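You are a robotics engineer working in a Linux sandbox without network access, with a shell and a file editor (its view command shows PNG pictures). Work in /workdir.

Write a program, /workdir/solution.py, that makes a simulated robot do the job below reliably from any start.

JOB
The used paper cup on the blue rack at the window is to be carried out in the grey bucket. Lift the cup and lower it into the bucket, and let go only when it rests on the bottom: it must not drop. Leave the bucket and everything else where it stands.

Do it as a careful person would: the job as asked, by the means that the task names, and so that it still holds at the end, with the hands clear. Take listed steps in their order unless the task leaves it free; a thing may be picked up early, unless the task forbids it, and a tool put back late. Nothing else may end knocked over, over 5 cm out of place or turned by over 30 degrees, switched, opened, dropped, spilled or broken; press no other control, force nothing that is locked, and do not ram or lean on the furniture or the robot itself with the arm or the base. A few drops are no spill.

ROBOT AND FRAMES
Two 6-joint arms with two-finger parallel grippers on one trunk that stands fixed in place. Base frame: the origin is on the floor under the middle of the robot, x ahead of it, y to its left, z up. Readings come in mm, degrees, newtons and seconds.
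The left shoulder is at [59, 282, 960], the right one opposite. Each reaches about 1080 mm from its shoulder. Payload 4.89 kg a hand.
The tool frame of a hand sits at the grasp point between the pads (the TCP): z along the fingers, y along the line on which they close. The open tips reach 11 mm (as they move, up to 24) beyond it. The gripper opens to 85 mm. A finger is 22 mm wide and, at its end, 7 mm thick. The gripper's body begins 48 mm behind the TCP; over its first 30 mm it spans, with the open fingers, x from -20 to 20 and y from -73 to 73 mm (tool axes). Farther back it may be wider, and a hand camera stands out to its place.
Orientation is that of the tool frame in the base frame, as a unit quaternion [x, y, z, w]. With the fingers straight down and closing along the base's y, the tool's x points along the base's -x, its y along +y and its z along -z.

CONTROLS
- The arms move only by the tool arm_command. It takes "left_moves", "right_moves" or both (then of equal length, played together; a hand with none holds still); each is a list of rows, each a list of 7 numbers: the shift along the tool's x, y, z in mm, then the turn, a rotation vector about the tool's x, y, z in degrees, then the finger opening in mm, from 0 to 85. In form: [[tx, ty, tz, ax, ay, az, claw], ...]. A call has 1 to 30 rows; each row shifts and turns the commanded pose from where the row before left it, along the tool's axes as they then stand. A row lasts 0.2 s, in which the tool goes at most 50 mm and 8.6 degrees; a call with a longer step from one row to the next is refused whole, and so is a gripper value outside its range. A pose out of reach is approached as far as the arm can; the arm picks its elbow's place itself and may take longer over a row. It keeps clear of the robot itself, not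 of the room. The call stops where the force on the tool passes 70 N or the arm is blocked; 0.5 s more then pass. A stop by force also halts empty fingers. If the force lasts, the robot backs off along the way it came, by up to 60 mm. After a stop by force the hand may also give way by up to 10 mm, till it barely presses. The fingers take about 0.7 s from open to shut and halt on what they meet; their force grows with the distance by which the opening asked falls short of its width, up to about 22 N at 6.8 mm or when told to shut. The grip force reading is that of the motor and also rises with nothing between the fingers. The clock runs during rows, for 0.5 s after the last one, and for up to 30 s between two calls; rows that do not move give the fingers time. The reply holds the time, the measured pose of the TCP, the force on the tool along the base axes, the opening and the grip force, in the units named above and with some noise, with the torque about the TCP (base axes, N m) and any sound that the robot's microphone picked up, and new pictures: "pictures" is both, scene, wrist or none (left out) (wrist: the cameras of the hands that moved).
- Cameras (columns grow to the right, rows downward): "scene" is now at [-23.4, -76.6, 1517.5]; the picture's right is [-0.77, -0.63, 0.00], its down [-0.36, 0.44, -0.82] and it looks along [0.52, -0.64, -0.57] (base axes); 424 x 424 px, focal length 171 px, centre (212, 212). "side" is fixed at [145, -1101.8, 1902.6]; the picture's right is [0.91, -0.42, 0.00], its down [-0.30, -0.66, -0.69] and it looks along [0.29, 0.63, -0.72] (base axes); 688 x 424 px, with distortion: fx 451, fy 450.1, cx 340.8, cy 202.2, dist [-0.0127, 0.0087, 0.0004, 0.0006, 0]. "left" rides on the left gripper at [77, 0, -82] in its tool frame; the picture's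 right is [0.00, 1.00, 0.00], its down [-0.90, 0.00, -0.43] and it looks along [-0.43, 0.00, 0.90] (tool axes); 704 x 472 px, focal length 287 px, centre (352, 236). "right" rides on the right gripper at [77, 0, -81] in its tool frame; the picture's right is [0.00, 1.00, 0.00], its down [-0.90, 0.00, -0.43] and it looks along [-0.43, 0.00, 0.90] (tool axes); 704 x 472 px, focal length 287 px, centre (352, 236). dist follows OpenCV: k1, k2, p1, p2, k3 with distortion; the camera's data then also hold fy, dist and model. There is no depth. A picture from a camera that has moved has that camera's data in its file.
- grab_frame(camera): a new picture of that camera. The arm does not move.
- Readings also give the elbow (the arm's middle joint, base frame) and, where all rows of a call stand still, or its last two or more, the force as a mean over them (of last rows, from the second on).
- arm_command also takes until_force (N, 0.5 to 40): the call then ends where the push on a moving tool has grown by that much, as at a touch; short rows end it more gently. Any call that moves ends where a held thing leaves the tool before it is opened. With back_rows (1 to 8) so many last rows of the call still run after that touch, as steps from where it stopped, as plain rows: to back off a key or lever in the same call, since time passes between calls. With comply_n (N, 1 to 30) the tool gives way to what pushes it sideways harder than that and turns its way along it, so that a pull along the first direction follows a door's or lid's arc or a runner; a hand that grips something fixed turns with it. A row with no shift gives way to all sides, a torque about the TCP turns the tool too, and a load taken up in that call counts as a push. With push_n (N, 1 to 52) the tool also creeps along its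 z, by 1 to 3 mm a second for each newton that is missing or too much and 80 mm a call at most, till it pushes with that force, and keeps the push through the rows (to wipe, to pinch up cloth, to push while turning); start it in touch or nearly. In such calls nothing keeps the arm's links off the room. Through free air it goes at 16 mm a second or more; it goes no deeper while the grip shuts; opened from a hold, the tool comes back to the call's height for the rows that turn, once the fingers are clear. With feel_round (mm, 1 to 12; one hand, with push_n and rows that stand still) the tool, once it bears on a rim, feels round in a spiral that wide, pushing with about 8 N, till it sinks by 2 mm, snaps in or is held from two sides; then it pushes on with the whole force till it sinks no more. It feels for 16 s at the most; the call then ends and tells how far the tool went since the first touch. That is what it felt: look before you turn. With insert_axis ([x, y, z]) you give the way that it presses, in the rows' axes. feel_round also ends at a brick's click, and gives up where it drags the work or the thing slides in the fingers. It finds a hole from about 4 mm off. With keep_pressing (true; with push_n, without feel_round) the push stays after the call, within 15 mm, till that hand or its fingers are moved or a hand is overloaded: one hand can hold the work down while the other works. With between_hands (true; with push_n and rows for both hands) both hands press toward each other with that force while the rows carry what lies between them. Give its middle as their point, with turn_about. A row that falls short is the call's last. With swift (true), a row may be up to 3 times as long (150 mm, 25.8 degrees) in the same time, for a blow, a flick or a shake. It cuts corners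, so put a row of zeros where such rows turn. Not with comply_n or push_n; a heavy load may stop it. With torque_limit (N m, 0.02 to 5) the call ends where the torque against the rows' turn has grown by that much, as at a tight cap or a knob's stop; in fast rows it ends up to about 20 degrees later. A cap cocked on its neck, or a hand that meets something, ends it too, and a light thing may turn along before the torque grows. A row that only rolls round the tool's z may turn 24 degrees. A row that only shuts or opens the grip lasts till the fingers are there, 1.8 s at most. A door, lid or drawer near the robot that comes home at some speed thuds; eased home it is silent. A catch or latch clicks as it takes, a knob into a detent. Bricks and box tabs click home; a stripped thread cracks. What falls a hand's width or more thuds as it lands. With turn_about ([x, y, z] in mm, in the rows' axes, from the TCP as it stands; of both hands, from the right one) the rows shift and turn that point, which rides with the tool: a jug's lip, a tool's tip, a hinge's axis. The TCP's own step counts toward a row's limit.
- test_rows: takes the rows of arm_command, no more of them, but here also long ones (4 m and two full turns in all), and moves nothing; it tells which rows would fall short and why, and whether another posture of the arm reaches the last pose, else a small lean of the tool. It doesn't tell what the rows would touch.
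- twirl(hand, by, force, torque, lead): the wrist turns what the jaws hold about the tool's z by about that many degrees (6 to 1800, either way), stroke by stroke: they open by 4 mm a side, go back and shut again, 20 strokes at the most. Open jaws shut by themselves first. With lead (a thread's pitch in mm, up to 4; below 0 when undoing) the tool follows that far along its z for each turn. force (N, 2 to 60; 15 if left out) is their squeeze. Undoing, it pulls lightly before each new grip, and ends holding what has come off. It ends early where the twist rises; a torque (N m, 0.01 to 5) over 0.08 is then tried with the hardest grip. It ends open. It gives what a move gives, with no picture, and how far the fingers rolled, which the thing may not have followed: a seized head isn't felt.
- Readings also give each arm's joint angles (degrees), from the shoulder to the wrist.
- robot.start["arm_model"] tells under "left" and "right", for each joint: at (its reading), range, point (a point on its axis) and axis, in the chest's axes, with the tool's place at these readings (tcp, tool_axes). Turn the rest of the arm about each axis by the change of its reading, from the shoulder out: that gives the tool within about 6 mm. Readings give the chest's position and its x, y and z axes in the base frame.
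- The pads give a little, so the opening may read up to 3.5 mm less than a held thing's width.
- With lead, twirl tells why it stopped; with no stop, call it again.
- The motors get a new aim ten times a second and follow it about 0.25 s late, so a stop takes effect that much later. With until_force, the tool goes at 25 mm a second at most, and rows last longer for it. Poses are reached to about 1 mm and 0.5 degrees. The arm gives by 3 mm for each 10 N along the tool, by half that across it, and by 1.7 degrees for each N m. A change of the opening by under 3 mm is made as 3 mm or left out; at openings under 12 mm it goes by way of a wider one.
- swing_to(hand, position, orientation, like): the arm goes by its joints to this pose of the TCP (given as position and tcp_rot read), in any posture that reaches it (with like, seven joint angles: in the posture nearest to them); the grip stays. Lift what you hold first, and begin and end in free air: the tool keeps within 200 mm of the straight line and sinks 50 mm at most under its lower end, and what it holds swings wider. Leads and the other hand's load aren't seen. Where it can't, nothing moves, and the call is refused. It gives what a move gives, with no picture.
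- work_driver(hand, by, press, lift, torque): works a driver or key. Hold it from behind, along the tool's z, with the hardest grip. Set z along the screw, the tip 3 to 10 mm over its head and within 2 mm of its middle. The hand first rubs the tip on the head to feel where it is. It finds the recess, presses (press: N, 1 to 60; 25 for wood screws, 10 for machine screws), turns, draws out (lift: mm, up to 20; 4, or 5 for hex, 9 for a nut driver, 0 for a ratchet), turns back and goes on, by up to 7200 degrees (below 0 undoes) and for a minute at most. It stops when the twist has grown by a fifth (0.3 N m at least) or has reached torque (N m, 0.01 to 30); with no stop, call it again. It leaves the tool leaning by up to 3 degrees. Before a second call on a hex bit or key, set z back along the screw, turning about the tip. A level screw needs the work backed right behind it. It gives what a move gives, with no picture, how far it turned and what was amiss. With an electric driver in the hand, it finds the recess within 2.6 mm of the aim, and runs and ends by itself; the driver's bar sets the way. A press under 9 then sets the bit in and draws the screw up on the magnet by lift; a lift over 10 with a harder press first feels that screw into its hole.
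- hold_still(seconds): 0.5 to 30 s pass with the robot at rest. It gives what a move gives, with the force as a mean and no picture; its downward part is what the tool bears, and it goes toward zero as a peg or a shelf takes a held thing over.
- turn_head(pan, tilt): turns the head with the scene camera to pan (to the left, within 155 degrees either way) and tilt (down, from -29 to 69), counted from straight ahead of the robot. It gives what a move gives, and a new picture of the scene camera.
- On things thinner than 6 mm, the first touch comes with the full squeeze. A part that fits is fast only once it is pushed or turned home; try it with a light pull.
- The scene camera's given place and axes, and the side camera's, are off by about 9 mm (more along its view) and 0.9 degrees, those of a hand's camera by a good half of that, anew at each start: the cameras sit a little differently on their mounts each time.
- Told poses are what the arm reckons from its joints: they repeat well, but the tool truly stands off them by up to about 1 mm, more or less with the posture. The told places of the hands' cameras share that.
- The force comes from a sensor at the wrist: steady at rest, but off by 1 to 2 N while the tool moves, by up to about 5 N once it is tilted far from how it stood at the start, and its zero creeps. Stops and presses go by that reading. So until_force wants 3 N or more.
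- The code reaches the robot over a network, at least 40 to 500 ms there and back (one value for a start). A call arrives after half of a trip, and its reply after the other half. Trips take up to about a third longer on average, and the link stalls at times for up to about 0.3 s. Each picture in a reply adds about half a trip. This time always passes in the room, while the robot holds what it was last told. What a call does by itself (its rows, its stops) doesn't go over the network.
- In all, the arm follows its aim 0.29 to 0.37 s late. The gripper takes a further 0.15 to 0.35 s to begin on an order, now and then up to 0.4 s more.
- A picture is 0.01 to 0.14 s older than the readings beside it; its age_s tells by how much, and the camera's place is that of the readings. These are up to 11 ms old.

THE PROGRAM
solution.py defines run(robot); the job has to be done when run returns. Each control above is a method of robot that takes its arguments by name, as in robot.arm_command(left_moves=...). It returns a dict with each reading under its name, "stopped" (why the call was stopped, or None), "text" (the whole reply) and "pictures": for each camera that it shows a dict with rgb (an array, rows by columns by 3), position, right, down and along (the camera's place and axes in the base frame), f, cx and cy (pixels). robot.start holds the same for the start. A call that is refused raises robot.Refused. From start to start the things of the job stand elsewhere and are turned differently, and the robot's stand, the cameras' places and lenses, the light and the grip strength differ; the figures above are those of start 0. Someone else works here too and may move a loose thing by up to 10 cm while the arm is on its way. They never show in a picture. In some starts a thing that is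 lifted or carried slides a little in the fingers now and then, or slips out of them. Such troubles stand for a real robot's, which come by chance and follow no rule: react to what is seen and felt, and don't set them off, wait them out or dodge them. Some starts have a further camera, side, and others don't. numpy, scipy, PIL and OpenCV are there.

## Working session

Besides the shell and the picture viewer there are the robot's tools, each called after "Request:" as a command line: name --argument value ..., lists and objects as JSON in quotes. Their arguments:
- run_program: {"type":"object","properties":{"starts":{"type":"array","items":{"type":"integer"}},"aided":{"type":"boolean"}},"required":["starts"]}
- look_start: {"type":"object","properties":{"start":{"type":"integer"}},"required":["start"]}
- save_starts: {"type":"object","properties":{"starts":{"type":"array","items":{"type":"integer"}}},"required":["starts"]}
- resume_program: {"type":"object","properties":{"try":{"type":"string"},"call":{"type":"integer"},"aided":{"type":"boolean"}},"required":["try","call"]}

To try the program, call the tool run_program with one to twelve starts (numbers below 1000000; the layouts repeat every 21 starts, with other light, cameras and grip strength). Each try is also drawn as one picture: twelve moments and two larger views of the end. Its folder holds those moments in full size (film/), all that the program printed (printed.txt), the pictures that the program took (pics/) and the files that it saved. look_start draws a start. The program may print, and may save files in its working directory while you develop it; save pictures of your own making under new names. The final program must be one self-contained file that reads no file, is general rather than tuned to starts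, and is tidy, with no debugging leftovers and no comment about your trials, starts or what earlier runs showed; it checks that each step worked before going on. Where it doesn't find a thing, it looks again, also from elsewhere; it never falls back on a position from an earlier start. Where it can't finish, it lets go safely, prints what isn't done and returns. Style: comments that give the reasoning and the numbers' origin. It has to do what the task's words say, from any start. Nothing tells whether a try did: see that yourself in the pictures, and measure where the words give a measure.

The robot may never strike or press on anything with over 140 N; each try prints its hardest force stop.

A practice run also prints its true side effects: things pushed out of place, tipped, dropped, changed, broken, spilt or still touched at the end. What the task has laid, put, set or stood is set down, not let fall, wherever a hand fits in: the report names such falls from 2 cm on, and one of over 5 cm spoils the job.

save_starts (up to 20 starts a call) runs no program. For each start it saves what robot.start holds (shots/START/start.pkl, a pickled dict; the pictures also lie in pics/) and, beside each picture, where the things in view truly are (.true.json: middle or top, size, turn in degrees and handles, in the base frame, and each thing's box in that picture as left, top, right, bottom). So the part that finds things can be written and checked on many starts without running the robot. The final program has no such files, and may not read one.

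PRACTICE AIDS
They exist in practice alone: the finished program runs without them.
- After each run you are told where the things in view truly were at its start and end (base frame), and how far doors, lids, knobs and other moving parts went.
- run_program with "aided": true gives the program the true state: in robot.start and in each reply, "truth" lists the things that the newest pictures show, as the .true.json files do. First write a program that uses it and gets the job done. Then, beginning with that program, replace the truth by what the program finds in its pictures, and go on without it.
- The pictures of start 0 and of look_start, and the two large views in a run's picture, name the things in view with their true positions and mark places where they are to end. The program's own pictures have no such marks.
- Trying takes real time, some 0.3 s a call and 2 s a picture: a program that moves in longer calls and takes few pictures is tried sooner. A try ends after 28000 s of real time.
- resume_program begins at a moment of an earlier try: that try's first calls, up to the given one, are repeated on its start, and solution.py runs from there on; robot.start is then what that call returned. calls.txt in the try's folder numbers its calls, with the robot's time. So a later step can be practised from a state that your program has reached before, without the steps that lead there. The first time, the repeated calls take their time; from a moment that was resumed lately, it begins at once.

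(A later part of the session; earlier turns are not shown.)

```bash
cd /workdir && cat src/f_job.py; cat dev/wrap.py; cat dev/ld.py
```

```text
# ---------------------------------------------------------------- acting

def measured(readings, side):
    pose = shift(np.array(readings[side + "_position"], float))
    pose[:3, :3] = Rotation.from_quat(readings[side + "_tcp_rot"]).as_matrix()
    return pose


class Hand:
    """The right hand with its camera."""

    def __init__(self, robot):
        self.robot, self.readings = robot, robot.start
        self.opening = WIDE_OPEN
        self.cup = None  # the cup's pose in the tool frame while it is held
        self.mount_error, self.mount_match = np.zeros(3), 0.45

    @property
    def pose(self):
        return measured(self.readings, "right")

    def command(self, moves, **options):
        """Runs rows at the present opening; tells whether they ended at an expected touch."""
        rows = np.c_[moves, np.full(len(moves), self.opening)].tolist()
        for first in range(0, len(rows), 30):
            try:
                self.readings = self.robot.arm_command(right_moves=rows[first:first + 30], **options)
            except self.robot.Refused as refusal:
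                raise Setback(f"a move was refused: {refusal}")
            stopped = self.readings["stopped"]
            if stopped and "left the tool" in stopped:
                self.cup = None
                raise Setback("the cup slipped out of the fingers")
            if stopped and "force on the tool changed" in stopped:
                return True
            if stopped:
                raise Setback(stopped)
        return False

    def move(self, poses, careful=False):
        """Goes through the poses. A careful move is slow and ends at a touch of 5 N."""
        options = {"until_force": 5} if careful else {}
        if self.command(steps(route([self.pose, *poses], 30)), **options):
            raise Setback("the hand touched something on its way")
        miss = steps(np.array([self.pose, poses[-1]]))[0]
        if length(miss[:3]) > 6 or length(miss[3:]) > 3:
            raise Setback("the arm fell short of its aim")

    def grip(self, opening):
        self.opening = opening
        self.command(np.zeros((1, 6)))

    def lift_force(self):
        """The mean upward force on the hand at rest."""
        self.readings = self.robot.hold_still(seconds=0.5)
        return self.readings["right_ft_force"][2]

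    def shoot(self):
        return self.robot.grab_frame(camera="right")["pictures"]["right"], self.pose

    def view(self, shot, hide_cup=False):
        balls = hand_balls(self.readings["right_gripper_width"])
        return View(*shot, self.mount_error, with_cup(balls, self.cup) if hide_cup else balls)

    def calibrate(self, shots):
        """Corrects the camera's place by shots with the fingers wide open, if they show them better."""
        error, match = find_mount_error([View(*shot, np.zeros(3), np.zeros((0, 4))) for shot in shots])
        if match > self.mount_match:
            self.mount_error, self.mount_match = error, match


class Job:
    ATTEMPTS = 8
    DEPTH_DOUBT = 18.0  # how far the bottom may be from where the pictures put it
    # Where to look from: the target's and the camera's heading, from that of the head, and the slant.
    LOOKOUTS = ((0, 0, 41), (0, 40, 33), (0, -40, 33), (35, 35, 41), (-35, -35, 41))

    def __init__(self, robot):
        self.robot, self.hand = robot, Hand(robot)
        self.space = self.pick = None
        self.way_out = []  # poses that lead from a tight place up into free air

    def park_left_arm(self):
        """Up clear of the things on the rack, then beside its shoulder, out of the right arm's way."""
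        start = measured(self.robot.start, "left")
        corners = [place(start), np.maximum(place(start), (-np.inf, -np.inf, 1400)), vector(250, 600, 1420)]
        points = np.vstack([np.linspace(a, b, int(length(b - a) / 40) + 2)[:-1]
                            for a, b in zip(corners, corners[1:])] + corners[-1:])
        moves = steps(shift(points - corners[0]) @ start)
        reply = self.robot.arm_command(left_moves=np.c_[moves, np.full(len(moves), WIDE_OPEN)].tolist())
        if length(place(measured(reply, "left")) - corners[-1]) > 30:
            raise Setback("the left arm did not get out of the way")

    def travel(self, goal):
        hand = self.hand
        if self.space is None:
            hand.move([goal])
        else:
            hand.move(plan_travel(self.space, hand.pose, goal, hand.opening, hand.cup))

    def go_down(self, way):
        """From the top of a way, carefully down to its last pose but one."""
        self.way_out = list(way[::-1])
        self.hand.move(way[:-1], careful=True)

    def clear_off(self):
        """Back into free air, the way that was planned."""
        higher = [pose for pose in self.way_out if place(pose)[2] > place(self.hand.pose)[2] + 3]
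        if higher:
            self.hand.move(higher)
        self.way_out = []

    def shoot_row(self, target, toward, slant, distance):
        poses = plan_views(self.space, target, toward, slant, distance)
        self.travel(poses[0])
        shots = [self.hand.shoot()]
        for pose in poses[1:]:
            self.hand.move([pose])
            shots.append(self.hand.shoot())
        return shots

    def overviews(self):
        """Targets and rows of shots from one lookout after another, 520 mm above a working height."""
        ahead = self.robot.start["head pan, tilt"][0]
        for aside, toward, slant in self.LOOKOUTS:
            target = 650 * level(ahead + aside) + (SHOULDER[2] + 40) * Z
            yield target, self.shoot_row(target, ahead + toward, slant, 520 / np.cos(np.radians(slant)))

    def survey(self):
        """Finds rack, bucket and cup from afar, maps what is round the cup, and returns the cup's pose."""
        hand = self.hand
        hand.opening = WIDE_OPEN
        bucket, cup, far_points = None, None, np.zeros((0, 3))
        for target, shots in self.overviews():
            hand.calibrate(shots)
            views = [hand.view(shot) for shot in shots]
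            far_points = np.vstack([far_points, stereo_points(views)])
            rack = rack_height(far_points)
            if rack is not None and bucket is None:
                bucket, bucket_view = find_bucket(views, rack, target, 600), views[1]
            if rack is not None and cup is None:
                cup = find_cup(views, rack, target, 600)
            if bucket is not None and cup is not None:
                break
        else:
            raise Setback("the bucket is not in sight" if bucket is None else "the cup is not in sight")
        self.space = Space(far_points, rack, bucket, cup)

        toward = heading(middle(cup) - SHOULDER) - 25
        views = [hand.view(shot) for shot in self.shoot_row(middle(cup), toward, 24, 430)]
        points = stereo_points(views)
        rack = rack_height(points[length(points - middle(cup)) < 300]) or rack
        cup = find_cup(views, rack, middle(cup), 150)
        if cup is None:
            raise Setback("the cup is not where it seemed to be")
        bucket = refit_bucket([bucket_view, *views], rack, bucket)
        # Near the cup only the closer, finer points count.
        points = np.vstack([points, far_points[length((far_points - middle(cup))[:, :2]) > 220]])
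        self.space = Space(points, rack, bucket, cup)
        return cup

    def take(self, planned, pick):
        """Closes in on the cup in three stages, with a look at each, grips it and lifts it."""
        hand, cup = self.hand, planned
        hand.opening = pick.grasp.opening
        self.travel(pick.way_in[0])
        self.go_down(pick.way_in)
        for back in (APPROACH, APPROACH / 2, 0):
            for _ in range(4):
                correction = cup @ np.linalg.inv(planned)
                self.way_out = list(correction @ pick.way_in[::-1])
                hand.move([correction @ pick.tool @ shift(-back * Z)], careful=True)
                before, cup = cup, track_cup(hand.view(hand.shoot()), cup)
                if cup is None or length(middle(cup) - middle(planned)) > 20:
                    raise Setback("the cup has been moved")
                if length(middle(cup) - middle(before)) < 3:
                    break
            else:
                raise Setback("the cup does not keep still")
        # The close look gives the rack's height better than the stereo did.
        self.space.rack = self.space.bucket[2, 3] = lowest(cup)
        self.pick = pick._replace(way_out=correction @ pick.way_out)
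        hand.grip(pick.grasp.hold)
        hand.cup = np.linalg.inv(pick.grasp.pose)
        self.way_out = list(self.pick.way_out)
        hand.move(self.way_out[1:3], careful=True)
        self.check_hold(hand.shoot())
        self.clear_off()

    def check_hold(self, shot):
        """Makes sure that the cup is in the hand; notes and tells if it has slid."""
        hand = self.hand
        # Empty jaws shut to 0; on the cup's curved wall they stay 5 to 7 mm apart.
        empty = hand.readings["right_gripper_width"] < 2
        seen = None if empty else find_held_cup(hand.view(shot), hand.cup)
        if seen is None:
            hand.cup = None
            raise Setback("the cup is not in the hand")
        slid = length(middle(seen) - middle(hand.cup)) > 8 or angle(axis(seen), axis(hand.cup)) > 6
        if slid:
            hand.cup = seen
        return slid

    def set_down(self, way):
        """Takes the held cup down a way until it bears on what is under it, lets go and clears off."""
        hand, rest = self.hand, way[-1]
        self.go_down(way)
        if self.check_hold(hand.shoot()):
            raise Setback("the cup has slid in the fingers")
        free = hand.lift_force()
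        for _ in range(3):
            # At 10 mm a second the arm's lag presses only a few newtons past the touch.
            path = between(hand.pose, shift(-self.DEPTH_DOUBT * Z) @ rest, 2)
            if not hand.command(steps(path), until_force=3):
                raise Setback("the cup met no bottom")
            # The hand eases off after a touch. Going 1.5 mm on has to bring the force back.
            hand.command(steps(np.array([hand.pose, shift(-1.5 * Z) @ hand.pose])))
            if hand.lift_force() - free > 1.5:
                break
        else:
            raise Setback("the cup does not come to rest")
        if place(hand.pose)[2] > place(rest)[2] + self.DEPTH_DOUBT:
            raise Setback("the hand was stopped above the bottom")
        hand.cup = None
        hand.grip(self.pick.grasp.opening)
        self.clear_off()

    def shift_cup(self, cup):
        """Lays a cup whose ends can't be reached down again where its foot is free."""
        pick = plan_pick(self.space, cup, SIDE_GRASPS)
        way = None if pick is None else plan_shift(self.space, cup, pick)
        if way is None:
            raise Setback("there is no room for the hand at the cup")
        self.take(cup, pick)
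        self.travel(way[0])
        self.set_down(way)

    def refind_bucket(self):
        for target, shots in self.overviews():
            bucket = find_bucket([self.hand.view(shot, hide_cup=True) for shot in shots],
                                 self.space.rack, target, 600)
            if bucket is not None:
                return bucket
        raise Setback("the bucket is not in sight")

    def lower_into_bucket(self):
        """Carries the cup over the bucket, looks into it, and sets the cup down in it."""
        hand, space = self.hand, self.space
        for _ in range(4):
            way = plan_descent(space, hand.cup, self.pick.grasp.opening)
            if way is None:
                raise Setback("the hand does not fit into the bucket")
            self.travel(way[0])
            shot = hand.shoot()
            slid = self.check_hold(shot)
            before, seen = space.bucket, find_bottom(hand.view(shot, hide_cup=True), space.bucket)
            space.bucket = self.refind_bucket() if seen is None else seen
            moved = place(space.bucket) - place(before)
            if seen is not None and not slid and length(moved) < 20:
                return self.set_down(leaned(shift(moved) @ way, pivot(hand.cup)))
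        raise Setback("cup or bucket do not keep their places")

    def cup_is_in_bucket(self):
        """Looks from where the hand is. From above the bands are hidden, so a lower match will do."""
        view = self.hand.view(self.hand.shoot())
        floor = self.space.rack + BUCKET_FLOOR
        return find_cup([view], floor, place(self.space.bucket), 75, least=0.35) is not None

    def attempt(self):
        """Goes on from wherever things stand; tells whether the job is done."""
        self.clear_off()
        if self.hand.cup is None:
            cup = self.survey()
            pick = plan_pick(self.space, cup, END_GRASPS)
            if pick is None:
                self.shift_cup(cup)
                return False
            self.take(cup, pick)
        self.lower_into_bucket()
        if not self.cup_is_in_bucket():
            raise Setback("the cup does not show in the bucket")
        return True

    def do(self):
        self.park_left_arm()
        for _ in range(self.ATTEMPTS):
            try:
                if self.attempt():
                    return
            except Setback as setback:
                print(f"Setback: {setback}.")
        self.clear_off()
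        if self.hand.cup is not None:
            self.travel(self.pick.way_out[-1])
            self.set_down(self.pick.way_out[::-1])
        raise Setback("too many setbacks")


def run(robot):
    try:
        Job(robot).do()
        print("The cup rests on the bottom of the bucket.")
    except Setback as setback:
        print(f"Not done: the cup is not in the bucket ({setback}).")

# ================= dev wrapper =================
import pickle as _pk, builtins as _b, sys as _sys, time as _time
np.set_printoptions(precision=1,suppress=True,linewidth=200)
_f=open('log.txt','w')
def _log(*a): _f.write(' '.join(map(str,a))+'\n'); _f.flush()
def print(*a): _log('PRINT',*a); _b.print(*a)
class _Rec:
    def __init__(s,r): s._r=r; s.start=r.start; s.Refused=r.Refused; s.calls=[]
    def __getattr__(s,n):
        def f(**k):
            r=getattr(s._r,n)(**k); s.calls.append((n,k,r))
            who='>'.join(_sys._getframe(i).f_code.co_name for i in (3,2,1))
            if n=='grab_frame': _log(f'  #{len(s.calls)} pic',who,[(t['name'],t['centre'],t.get('tilt')) for t in r.get('truth') or [] if t['name'] in('paper cup','bucket')])
            elif 'right_position' in r: _log(f'  #{len(s.calls)}',round(r['clock'],1),who,len(k.get('right_moves',[])),r['right_position'],'F',r['right_ft_force'],'w',r['right_gripper_width'],r['right_gripper_force'],'q',np.round(r['right_joint angles']).astype(int).tolist(),r['stopped'] or '')
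            return r
        return f
_best_of=best_of
def best_of(results,least):
    rs=sorted(results,key=lambda r:-r[1])[:3]
    _log('   ',_sys._getframe(1).f_code.co_name,' | '.join(f'{place(p)+axis(p)*66} t{angle(axis(p),Z):.0f} h{heading(axis(p)):.0f} {m:.2f}' for p,m in rs))
    return _best_of(results,least)
def _spy(name,show):
    g=globals()[name]
    def f(*a,**k):
        t=_time.time();r=g(*a,**k);_log('   ',name,show(r,a) if r is not None else None,f'{_time.time()-t:.1f}s');return r
    globals()[name]=f
_spy('find_mount_error',lambda r,a:(r[0],round(float(r[1]),2)))
_spy('rack_height',lambda r,a:round(r,1))
_spy('refit_bucket',lambda r,a:place(r))
_spy('find_held_cup',lambda r,a:(middle(r)-middle(a[1]),round(float(angle(axis(r),axis(a[1]))),1)))
_spy('plan_pick',lambda r,a:f'hold {r.grasp.hold} z {axis(r.tool)*100} x {r.tool[:3,0]*100} at {place(r.tool)} roll {Posture(r.tool).roll:.0f} cost {r.cost:.0f} in {place(r.way_in[0])-place(r.way_in[-1])} out {place(r.way_out[-1])-place(r.way_out[0])}')
_spy('plan_descent',lambda r,a:f'z {axis(r[-1])*100} roll {Posture(r[-1]).roll:.0f} at {place(r[-1])} cup {middle(r[-1]@a[1])-place(a[0].bucket)} tilt {angle(axis(r[-1]@a[1]),Z):.0f} cost {a[0].cost(r,a[2],a[1]).round()}')
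_run=run
def run(robot):
    r=_Rec(robot)
    try: _run(r)
    finally: _pk.dump((r.start,r.calls),open('rec.pkl','wb'))
import glob,pickle,time,json,sys
exec(''.join(open(f).read() for f in sorted(glob.glob('/workdir/src/[a-y]*.py'))))
def tool(l): 
    T=shift(np.array(l['right_position'],float));T[:3,:3]=Rotation.from_quat(l['right_tcp_rot']).as_matrix();return T
def mkview(pic,l,cup=None,err=np.zeros(3)):
    T=tool(l);b=hand_balls(l['right_gripper_width'])
    if cup is not None: b=with_cup(b,np.linalg.inv(T)@cup)
    return View(pic,T,err,b)
def tr(truth,n):
    r=[t for t in truth if t['name']==n];return np.array(r[0]['centre']) if r else np.full(3,np.nan)
def draw(im,cone,T,v,col):
    s=Sight(cone,T[None],v.eye)
    for a,b,w in [s.outline(.01)]+([s.bands(.01)] if cone is CUP else []):
        for u in v.pixel(a[0][w[0]>.3]): cv2.circle(im,(int(round(u[0])),int(round(u[1]))),2,col,-1)
def pic(v):
    im=v.rgb[...,::-1].copy();im[np.isnan(v.warm)]=im[np.isnan(v.warm)]//2+np.array([60,0,60],'u1');return im
np.set_printoptions(precision=1,suppress=True,linewidth=200)
class Stop(Exception): pass
class Replay:
    class Refused(Exception): pass
    def __init__(s,folder): s.start,s.calls=pickle.load(open(folder+'/rec.pkl','rb'));s.i=0
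    def __getattr__(s,n):
        def f(**k):
            if s.i>=len(s.calls): raise Stop
            s.i+=1;assert s.calls[s.i-1][0]==n,(s.i,n);return s.calls[s.i-1][2]
        return f
def surveyed(folder):
    r=Replay(folder);j=Job(r);r.i=1
    def shoot_row(*a):
        out=[]
        while len(out)<3:
            n,k,rep=r.calls[r.i];r.i+=1
            if n=='grab_frame': out.append((rep['pictures']['right'],j.hand.pose))
            else: j.hand.readings=rep
        return out
    j.shoot_row=shoot_row
    cup=j.survey();return j,cup
def mapimg(space,cup,tools=(),op=82):
    S=1.;o=np.array([1100,500]);im=np.zeros((1000,1500,3),'u1')
    def px(p): return ((o-p[...,:2])[...,::-1]/S).astype(int)
    def dots(p,col):
        u=px(p);g=(u[:,0]>=0)&(u[:,0]<1500)&(u[:,1]>=0)&(u[:,1]<1000)
        for q,c in zip(u[g],np.broadcast_to(col,(len(u),3))[g]): cv2.circle(im,tuple(map(int,q)),2,tuple(map(int,c)),-1)
    dots(space.top[::3],(70,70,70))
    p=space.things.data;p=p[np.argsort(p[:,2])]
    dots(p,cv2.applyColorMap(np.clip((p[:,2]-950)/400*255,0,255).astype('u1'),cv2.COLORMAP_TURBO)[:,0])
    cv2.circle(im,tuple(map(int,px(place(space.bucket)))),137,(255,255,255),1)
    b=cup_balls()
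    for c,r in zip(px(carry(cup,b[:,:3])),b[:,3]): cv2.circle(im,tuple(map(int,c)),int(r),(0,200,255),1)
    for T in tools:
        b=hand_balls(op);ac,ar=Posture(T).balls()
        for c,r in zip(px(np.vstack([carry(T,b[:,:3]),ac])),np.r_[b[:,3],ar]): cv2.circle(im,tuple(map(int,c)),int(r),(255,0,255),1)
    g=np.stack(combinations(np.arange(100,1100,4.),np.arange(-1000,500,4.)),1);d=(g@space.walls[:,:2].T+space.walls[:,2]).max(-1);dots(g[abs(d)<2],(0,255,0))
    return im
```

Request:
run_program --starts '[0,21,42]' --aided true

```text
start 0: the program ran to its end; ended at 1177 s after 752 calls; force stops 0; side effects: none; picture: runs/012_start0/film.png
truly, at the start (base frame, mm): paper cup middle [448.0, -416.0, 1005.0], turned 21.0 degrees; bucket middle [441.0, -686.0, 1102.0], turned 61.0 degrees; oil filter middle [706.0, -15.0, 1018.0], turned -135.0 degrees
truly, at the end (base frame, mm): paper cup middle [442.0, -419.0, 1005.0], turned 21.0 degrees; bucket middle [441.0, -686.0, 1102.0], turned 61.0 degrees; belt tensioner box middle [563.0, -413.0, 1030.0], turned -147.0 degrees; oil filter middle [508.0, -242.0, 1024.0], turned -135.0 degrees; water pump box middle [762.0, -496.0, 1225.0], turned -138.0 degrees; water pump box middle [676.0, -243.0, 1055.0], turned -147.0 degrees; bucket handle middle [558.0, -750.0, 1208.0], turned to 93.0 degrees (shut 93.0, open -93.0); oil filter middle [601.0, -134.0, 1018.0], turned -135.0 degrees
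truly, parts that move: bucket handle turns from 93 (shut) to -93 (open) degrees: 93 at the start, 93 to 93 on the way, 93 at the end
Setback: the cup slipped out of the fingers.
Setback: the cup slipped out of the fingers.
Setback: the cup has slid in the fingers.
Setback: cup or bucket do not keep their places.
Setback: cup or bucket do not keep their places.
Setback: cup or bucket do not keep their places.
Setback: cup or bucket do not keep their places.
Setback: cup or bucket do not keep their places.
Not done: the cup is not in the bucket (too many setbacks).

start 21: the program ran to its end; ended at 160 s after 62 calls; force stops 0; side effects: none; picture: runs/012_start21/film.png
truly, at the start (base frame, mm): paper cup middle [448.0, -416.0, 1005.0], turned 21.0 degrees; bucket middle [441.0, -686.0, 1102.0], turned 61.0 degrees; oil filter middle [706.0, -15.0, 1018.0], turned -135.0 degrees
truly, at the end (base frame, mm): paper cup middle [445.0, -415.0, 1005.0], turned 21.0 degrees; bucket middle [441.0, -686.0, 1102.0], turned 61.0 degrees; belt tensioner box middle [563.0, -413.0, 1030.0], turned -147.0 degrees; oil filter middle [508.0, -242.0, 1024.0], turned -135.0 degrees; water pump box middle [762.0, -496.0, 1225.0], turned -138.0 degrees; water pump box middle [676.0, -243.0, 1055.0], turned -147.0 degrees; bucket handle middle [558.0, -750.0, 1208.0], turned to 93.0 degrees (shut 93.0, open -93.0); oil filter middle [601.0, -134.0, 1018.0], turned -135.0 degrees
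truly, parts that move: bucket handle turns from 93 (shut) to -93 (open) degrees: 93 at the start, 93 to 93 on the way, 93 at the end
Setback: stopped in row 4 (right hand): the arm was blocked (upper arm on something outside); the commanded pose is now the measured one.
Setback: stopped in row 28 (right hand): the arm was blocked (upper arm on something outside); the commanded pose is now the measured one.
Setback: stopped in row 27 (right hand): the arm was blocked; the commanded pose is now the measured one.
Setback: stopped in row 30 (right hand): the arm was blocked (upper arm on something outside); the commanded pose is now the measured one.
Setback: stopped in row 30 (right hand): the arm was blocked (upper arm on something outside); the commanded pose is now the measured one.
Setback: stopped in row 2 (right hand): the arm was blocked (upper arm on something outside); the commanded pose is now the measured one.
Setback: stopped in row 30 (right hand): the arm was blocked (upper arm on something outside); the commanded pose is now the measured one.
Setback: stopped in row 29 (right hand): the arm was blocked; the commanded pose is now the measured one.
Not done: the cup is not in the bucket (too many setbacks).

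start 42: the program ran to its end; ended at 163 s after 63 calls; force stops 0; side effects: none; picture: runs/012_start42/film.png
truly, at the start (base frame, mm): paper cup middle [448.0, -416.0, 1005.0], turned 21.0 degrees; bucket middle [441.0, -686.0, 1102.0], turned 61.0 degrees; oil filter middle [706.0, -15.0, 1018.0], turned -135.0 degrees
truly, at the end (base frame, mm): paper cup middle [444.0, -418.0, 1005.0], turned 21.0 degrees; bucket middle [441.0, -686.0, 1102.0], turned 61.0 degrees; belt tensioner box middle [563.0, -413.0, 1030.0], turned -147.0 degrees; oil filter middle [508.0, -242.0, 1024.0], turned -135.0 degrees; water pump box middle [762.0, -496.0, 1225.0], turned -138.0 degrees; water pump box middle [676.0, -243.0, 1055.0], turned -147.0 degrees; bucket handle middle [558.0, -750.0, 1208.0], turned to 93.0 degrees (shut 93.0, open -93.0); oil filter middle [601.0, -134.0, 1018.0], turned -135.0 degrees
truly, parts that move: bucket handle turns from 93 (shut) to -93 (open) degrees: 93 at the start, 93 to 93 on the way, 93 at the end
Setback: stopped in row 10 (right hand): the arm was blocked; the commanded pose is now the measured one.
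Setback: stopped in row 9 (right hand): the arm was blocked; the commanded pose is now the measured one.
Setback: stopped in row 9 (right hand): the arm was blocked; the commanded pose is now the measured one.
Setback: stopped in row 9 (right hand): the arm was blocked; the commanded pose is now the measured one.
Setback: stopped in row 9 (right hand): the arm was blocked (upper arm on something outside); the commanded pose is now the measured one.
Setback: stopped in row 11 (right hand): the arm was blocked; the commanded pose is now the measured one.
Setback: stopped in row 9 (right hand): the arm was blocked; the commanded pose is now the measured one.
Setback: stopped in row 7 (right hand): the arm was blocked; the commanded pose is now the measured one.
Not done: the cup is not in the bucket (too many setbacks).
```

```bash
cd /workdir && ls runs/ && cut -c1-260 runs/012_start21/log.txt | head -80
```

```text
003_start1
004_start5
005_start1
005_start2
005_start3
005_start4
005_start5
005_start6
006_start10
006_start11
006_start12
006_start13
006_start14
006_start15
006_start16
006_start17
006_start18
006_start7
006_start8
006_start9
007_start0
008_start0
009_start21
009_start23
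009_start24
009_start26
009_start31
009_start32
009_start34
009_start38
009_start40
009_start41
010_start0
010_start1
011_start0
012_start0
012_start21
012_start42
  #1 3.9 do>park_left_arm>f 0 [228.5, -313.3, 1425.7] F [0.1, 0.4, 0.3] w 85.3 0.1 q [-10, -25, 0, 60, 35, 90, -10] 
  #2 7.0 move>command>f 12 [152.5, -271.3, 1488.2] F [1.2, -0.7, 0.7] w 85.3 0.0 q [53, -14, 0, 44, 24, 119, 105] 
  #3 pic shoot_row>shoot>f [('paper cup', [448.0, -416.0, 1005.0], 84), ('bucket', [441.0, -686.0, 1102.0], 0)]
  #4 8.7 move>command>f 3 [197.8, -232.2, 1487.8] F [0.6, -0.3, -0.1] w 85.3 0.1 q [50, -8, 0, 42, 28, 119, 101] 
  #5 pic shoot_row>shoot>f [('paper cup', [448.0, -416.0, 1005.0], 84), ('bucket', [441.0, -686.0, 1102.0], 0)]
  #6 10.2 move>command>f 3 [244.0, -192.7, 1488.5] F [0.8, -0.6, 0.5] w 85.3 0.1 q [48, -2, 0, 37, 30, 120, 99] 
  #7 pic shoot_row>shoot>f [('paper cup', [448.0, -416.0, 1005.0], 84), ('bucket', [441.0, -686.0, 1102.0], 0)]
    find_mount_error (array([-4.3, -1.3,  9.4]), 0.85) 0.1s
    rack_height 962.1 0.0s
    find_bucket [ 445.7 -692.4 1028.1] t0 h0 0.64 | [ 430.5 -643.6 1028.1] t0 h0 0.25 | [-122.6 -761.6 1028.1] t0 h0 0.22
    find_cup [ 453.6 -419.   997.1] t84 h-71 0.84 | [ 467.8 -460.8  997.1] t84 h109 0.52 | [ 486.3 -490.3 1028.1] t0 h0 0.26
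  #8 14.7 move>command>f 11 [355.6, -438.2, 1328.7] F [0.3, 0.7, 0.8] w 85.3 0.1 q [-32, -31, 0, 87, 69, 88, -7] 
  #9 pic shoot_row>shoot>f [('paper cup', [448.0, -416.0, 1005.0], 84), ('bucket', [441.0, -686.0, 1102.0], 0)]
  #10 16.0 move>command>f 2 [379.6, -384.7, 1328.1] F [0.1, 0.3, 0.4] w 85.3 0.0 q [-16, -26, 0, 86, 72, 92, 8] 
  #11 pic shoot_row>shoot>f [('paper cup', [448.0, -416.0, 1005.0], 84), ('bucket', [441.0, -686.0, 1102.0], 0)]
  #12 17.2 move>command>f 2 [404.6, -330.9, 1328.6] F [-0.1, 0.3, 0.0] w 85.3 0.1 q [-4, -22, 0, 83, 74, 95, 20] 
  #13 pic shoot_row>shoot>f [('paper cup', [448.0, -416.0, 1005.0], 84), ('bucket', [441.0, -686.0, 1102.0], 0)]
    rack_height 969.5 0.0s
    find_cup [ 447.6 -415.  1004.6] t84 h-70 0.90 | [ 468.4 -367.7 1004.6] t84 h19 0.31 | [ 420.9 -416.7 1035.5] t0 h0 0.22
    refit_bucket [ 440.1 -679.4  969.5] 0.0s
    plan_pick hold 59.0 z [ 43.6 -73.  -52.6] x [ -0.3 -58.5  81.1] at [ 433.4 -375.7 1000.3] roll -98 cost 3358 in [  0.    0.  257.1] out [-45.    0.  300.4] 0.1s
  #14 23.6 move>command>f 21 [402.7, -324.6, 1294.0] F [1.0, -1.1, 2.0] w 82.4 0.1 q [27, -21, 0, 103, 88, 148, -79] 
  #15 33.5 move>command>f 15 [403.4, -324.2, 1070.1] F [1.2, -1.5, 1.5] w 81.9 0.1 q [27, -15, 0, 133, 124, 148, -79] 
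  #16 35.5 move>command>f 2 [403.1, -324.2, 1037.2] F [0.9, -1.5, 2.3] w 81.9 0.1 q [27, -12, 0, 136, 130, 148, -79] 
  #17 pic take>shoot>f [('paper cup', [448.0, -416.0, 1005.0], 84), ('bucket', [441.0, -686.0, 1102.0], 0)]
    track_cup [ 449.2 -421.1 1003. ] t84 h-72 0.86
  #18 36.6 move>command>f 1 [407.4, -329.2, 1034.9] F [1.0, -1.2, 2.0] w 81.9 0.0 q [26, -11, 0, 136, 130, 149, -78] 
  #19 pic take>shoot>f [('paper cup', [448.0, -416.0, 1005.0], 84), ('bucket', [441.0, -686.0, 1102.0], 0)]
    track_cup [ 449.  -421.5 1002.6] t84 h-72 0.82
  #20 38.9 move>command>f 2 [420.8, -356.4, 1017.0] F [1.3, -1.5, 2.4] w 81.9 0.0 q [21, -8, 0, 140, 144, 147, -87] 
  #21 pic take>shoot>f [('paper cup', [448.0, -416.0, 1005.0], 84), ('bucket', [441.0, -686.0, 1102.0], 0)]
    track_cup [ 448.4 -420.  1003.8] t84 h-72 0.88
  #22 41.1 move>command>f 2 [435.2, -379.7, 999.5] F [0.8, -1.4, 2.4] w 81.9 0.0 q [16, -4, 0, 142, 157, 146, -95] 
  #23 pic take>shoot>f [('paper cup', [448.0, -416.0, 1005.0], 84), ('bucket', [441.0, -686.0, 1102.0], 0)]
    track_cup [ 448.4 -419.  1004.6] t84 h-72 0.89
  #24 42.6 grip>command>f 1 [436.0, -380.5, 999.7] F [0.7, -1.0, 2.9] w 60.8 2.6 q [16, -4, 0, 142, 157, 146, -96] 
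  #25 46.8 move>command>f 4 [389.8, -378.5, 1074.5] F [1.4, -1.5, 1.6] w 60.3 1.8 q [19, -21, 0, 139, 134, 147, -91] 
  #26 pic take>shoot>f [('paper cup', [402.0, -415.0, 1080.0], 84), ('bucket', [441.0, -686.0, 1102.0], 0)]
    find_held_cup [ 401.9 -417.2 1079.2] t85 h-70 0.91 | [ 402.7 -418.4 1077.9] t83 h-70 0.84
    find_held_cup (array([-0.4,  0.3, -1.3]), 2.6) 0.1s
  #27 50.2 move>command>f 12 [390.5, -377.5, 1299.9] F [0.8, -1.7, 1.4] w 60.3 2.1 q [19, -27, 0, 108, 96, 147, -90] 
    plan_descent z [ 35.   41.7 -83.9] roll -115 at [ 472.9 -646.1 1085.3] cup [30. 30. 74.] tilt 174 cost [  0.   0.   0.   0.   0.   0.   0.  12. 190.] 0.3s
  #28 56.2 move>command>f 25 [474.5, -646.3, 1379.4] F [-1.2, 2.3, 0.3] w 60.3 1.7 q [-62, 4, 0, 52, 41, 59, -116] 
  #29 pic lower_into_bucket>shoot>f [('paper cup', [471.0, -651.0, 1341.0], 174), ('bucket', [441.0, -686.0, 1102.0], 0)]
    find_held_cup [ 470.4 -651.9 1341.1] t177 h-109 0.85 | [ 470.3 -651.4 1341. ] t176 h-114 0.82
    find_held_cup (array([ 0.5, -0.6, -4.5]), 2.9) 0.1s
    find_bottom [ 516.  -622.3 1035.5] t0 h0 0.25 | [ 484.5 -593.1 1035.5] t0 h0 0.24 | [ 439.3 -687.4 1035.5] t0 h0 0.22
  #30 63.2 move>command>f 30 [411.7, -572.9, 1401.5] F [-0.6, 1.5, 0.0] w 60.3 1.4 q [-63, -11, 0, 62, 45, 63, -73] 
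  #31 64.6 move>command>f 30 [407.4, -566.6, 1402.8] F [0.1, 1.4, 0.1] w 60.3 1.9 q [-63, -12, 0, 63, 45, 63, -70] stopped in row 4 (right hand): the arm was blocked (upper arm on something outside); the commanded pose is now the measured one
PRINT Setback: stopped in row 4 (right hand): the arm was blocked (upper arm on something outside); the commanded pose is now the measured one.
    plan_descent z [ 35.   41.7 -83.9] roll -115 at [ 472.9 -646.1 1085.3] cup [30. 30. 74.] tilt 174 cost [  0.   0.   0.   0.   0.   0.   0.  12. 190.] 0.2s
  #32 66.9 move>command>f 7 [474.0, -647.9, 1380.8] F [-1.2, 2.6, 0.4] w 60.3 1.5 q [-62, 3, 0, 52, 42, 59, -116] 
  #33 pic lower_into_bucket>shoot>f [('paper cup', [471.0, -652.0, 1342.0], 174), ('bucket', [441.0, -686.0, 1102.0], 0)]
    find_held_cup [ 470.2 -653.7 1342.1] t177 h-102 0.86 | [ 470.2 -653.2 1342.1] t176 h-109 0.82
    find_held_cup (array([ 0.6, -0.8, -4.1]), 3.2) 0.1s
    find_bottom [ 515.9 -623.2 1035.5] t0 h0 0.27 | [ 482.7 -552.8 1035.5] t0 h0 0.26 | [ 478.7 -596.7 1035.5] t0 h0 0.25
  #34 73.4 move>command>f 30 [411.6, -573.7, 1402.4] F [0.0, 1.3, 0.4] w 60.3 1.8 q [-63, -11, 0, 62, 45, 63, -73] stopped in row 28 (right hand): the arm was blocked (upper arm on something outside); the commanded pose is now the measured one
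PRINT Setback: stopped in row 28 (right hand): the arm was blocked (upper arm on something outside); the commanded pose is now the measured one.
    plan_descent z [ 35.   41.7 -83.9] roll -115 at [ 472.9 -646.1 1085.3] cup [30. 30. 74.] tilt 174 cost [  0.   0.   0.   0.   0.   0.   0.  12. 190.] 0.2s
  #35 75.5 move>command>f 6 [474.5, -646.4, 1380.4] F [-0.9, 2.4, 0.1] w 60.3 1.1 q [-62, 4, 0, 52, 42, 60, -115] 
  #36 pic lower_into_bucket>shoot>f [('paper cup', [472.0, -651.0, 1342.0], 174), ('bucket', [441.0, -686.0, 1102.0], 0)]
    find_held_cup [ 470.6 -652.1 1341.8] t176 h-111 0.83 | [ 470.6 -652.2 1341.9] t176 h-112 0.82
    find_held_cup (array([ 0.5, -0.9, -4.1]), 2.4) 0.1s
    find_bottom [ 515.7 -623.9 1035.5] t0 h0 0.27 | [ 478.  -592.7 1035.5] t0 h0 0.25 | [ 439.3 -687.7 1035.5] t0 h0 0.21
  #37 81.8 move>command>f 30 [412.1, -573.4, 1401.0] F [-0.7, 2.0, -0.1] w 60.3 1.7 q [-63, -12, 0, 62, 46, 63, -74] stopped in row 27 (right hand): the arm was blocked; the commanded pose is now the measured one
PRINT Setback: stopped in row 27 (right hand): the arm was blocked; the commanded pose is now the measured one.
    plan_descent z [ 35.   41.7 -83.9] roll -115 at [ 472.9 -646.1 1085.3] cup [30. 30. 74.] tilt 174 cost [  0.   0.   0.   0.   0.   0.   0.  12. 190.] 0.3s
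  #38 84.0 move>command>f 6 [473.8, -646.7, 1380.8] F [-1.5, 3.2, 0.2] w 60.3 1.3 q [-62, 3, 0, 52, 42, 59, -116] 
  #39 pic lower_into_bucket>shoot>f [('paper cup', [471.0, -652.0, 1342.0], 174), ('bucket', [441.0, -686.0, 1102.0], 0)]
    find_held_cup [ 470.2 -652.6 1341.9] t175 h-105 0.82 | [ 470.1 -652.6 1342. ] t175 h-105 0.82
    find_held_cup (array([ 0.7, -0.9, -3.9]), 2.3) 0.1s
    find_bottom [ 515.6 -623.7 1035.5] t0 h0 0.30 | [ 477.5 -588.  1035.5] t0 h0 0.25 | [ 438.9 -688.2 1035.5] t0 h0 0.21
  #40 90.8 move>command>f 30 [411.6, -573.0, 1403.2] F [-0.6, 1.4, 0.2] w 60.3 1.5 q [-63, -11, 0, 62, 45, 63, -73] stopped in row 30 (right hand): the arm was blocked (upper arm on something outside); the commanded pose is now the measured one
PRINT Setback: stopped in row 30 (right hand): the arm was blocked (upper arm on something outside); the commanded pose is now the measured one.
    plan_descent z [ 35.   41.7 -83.9] roll -115 at [ 472.9 -646.1 1085.3] cup [30. 30. 74.] tilt 174 cost [  0.   0.   0.   0.   0.   0.   0.  12. 190.] 0.3s
  #41 93.0 move>command>f 6 [473.2, -646.7, 1381.4] F [-1.5, 2.6, 0.3] w 60.3 2.2 q [-62, 3, 0, 52, 42, 60, -116] 
  #42 pic lower_into_bucket>shoot>f [('paper cup', [471.0, -652.0, 1342.0], 174), ('bucket', [441.0, -686.0, 1102.0], 0)]
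    find_held_cup [ 469.8 -652.7 1342.5] t176 h-106 0.82 | [ 470.  -652.5 1342.7] t175 h-109 0.80
    find_held_cup (array([ 0.5, -1.2, -3.7]), 2.5) 0.1s
    find_bottom [ 478.8 -597.3 1035.5] t0 h0 0.27 | [ 515.6 -623.8 1035.5] t0 h0 0.24 | [ 438.8 -688.8 1035.5] t0 h0 0.21
```

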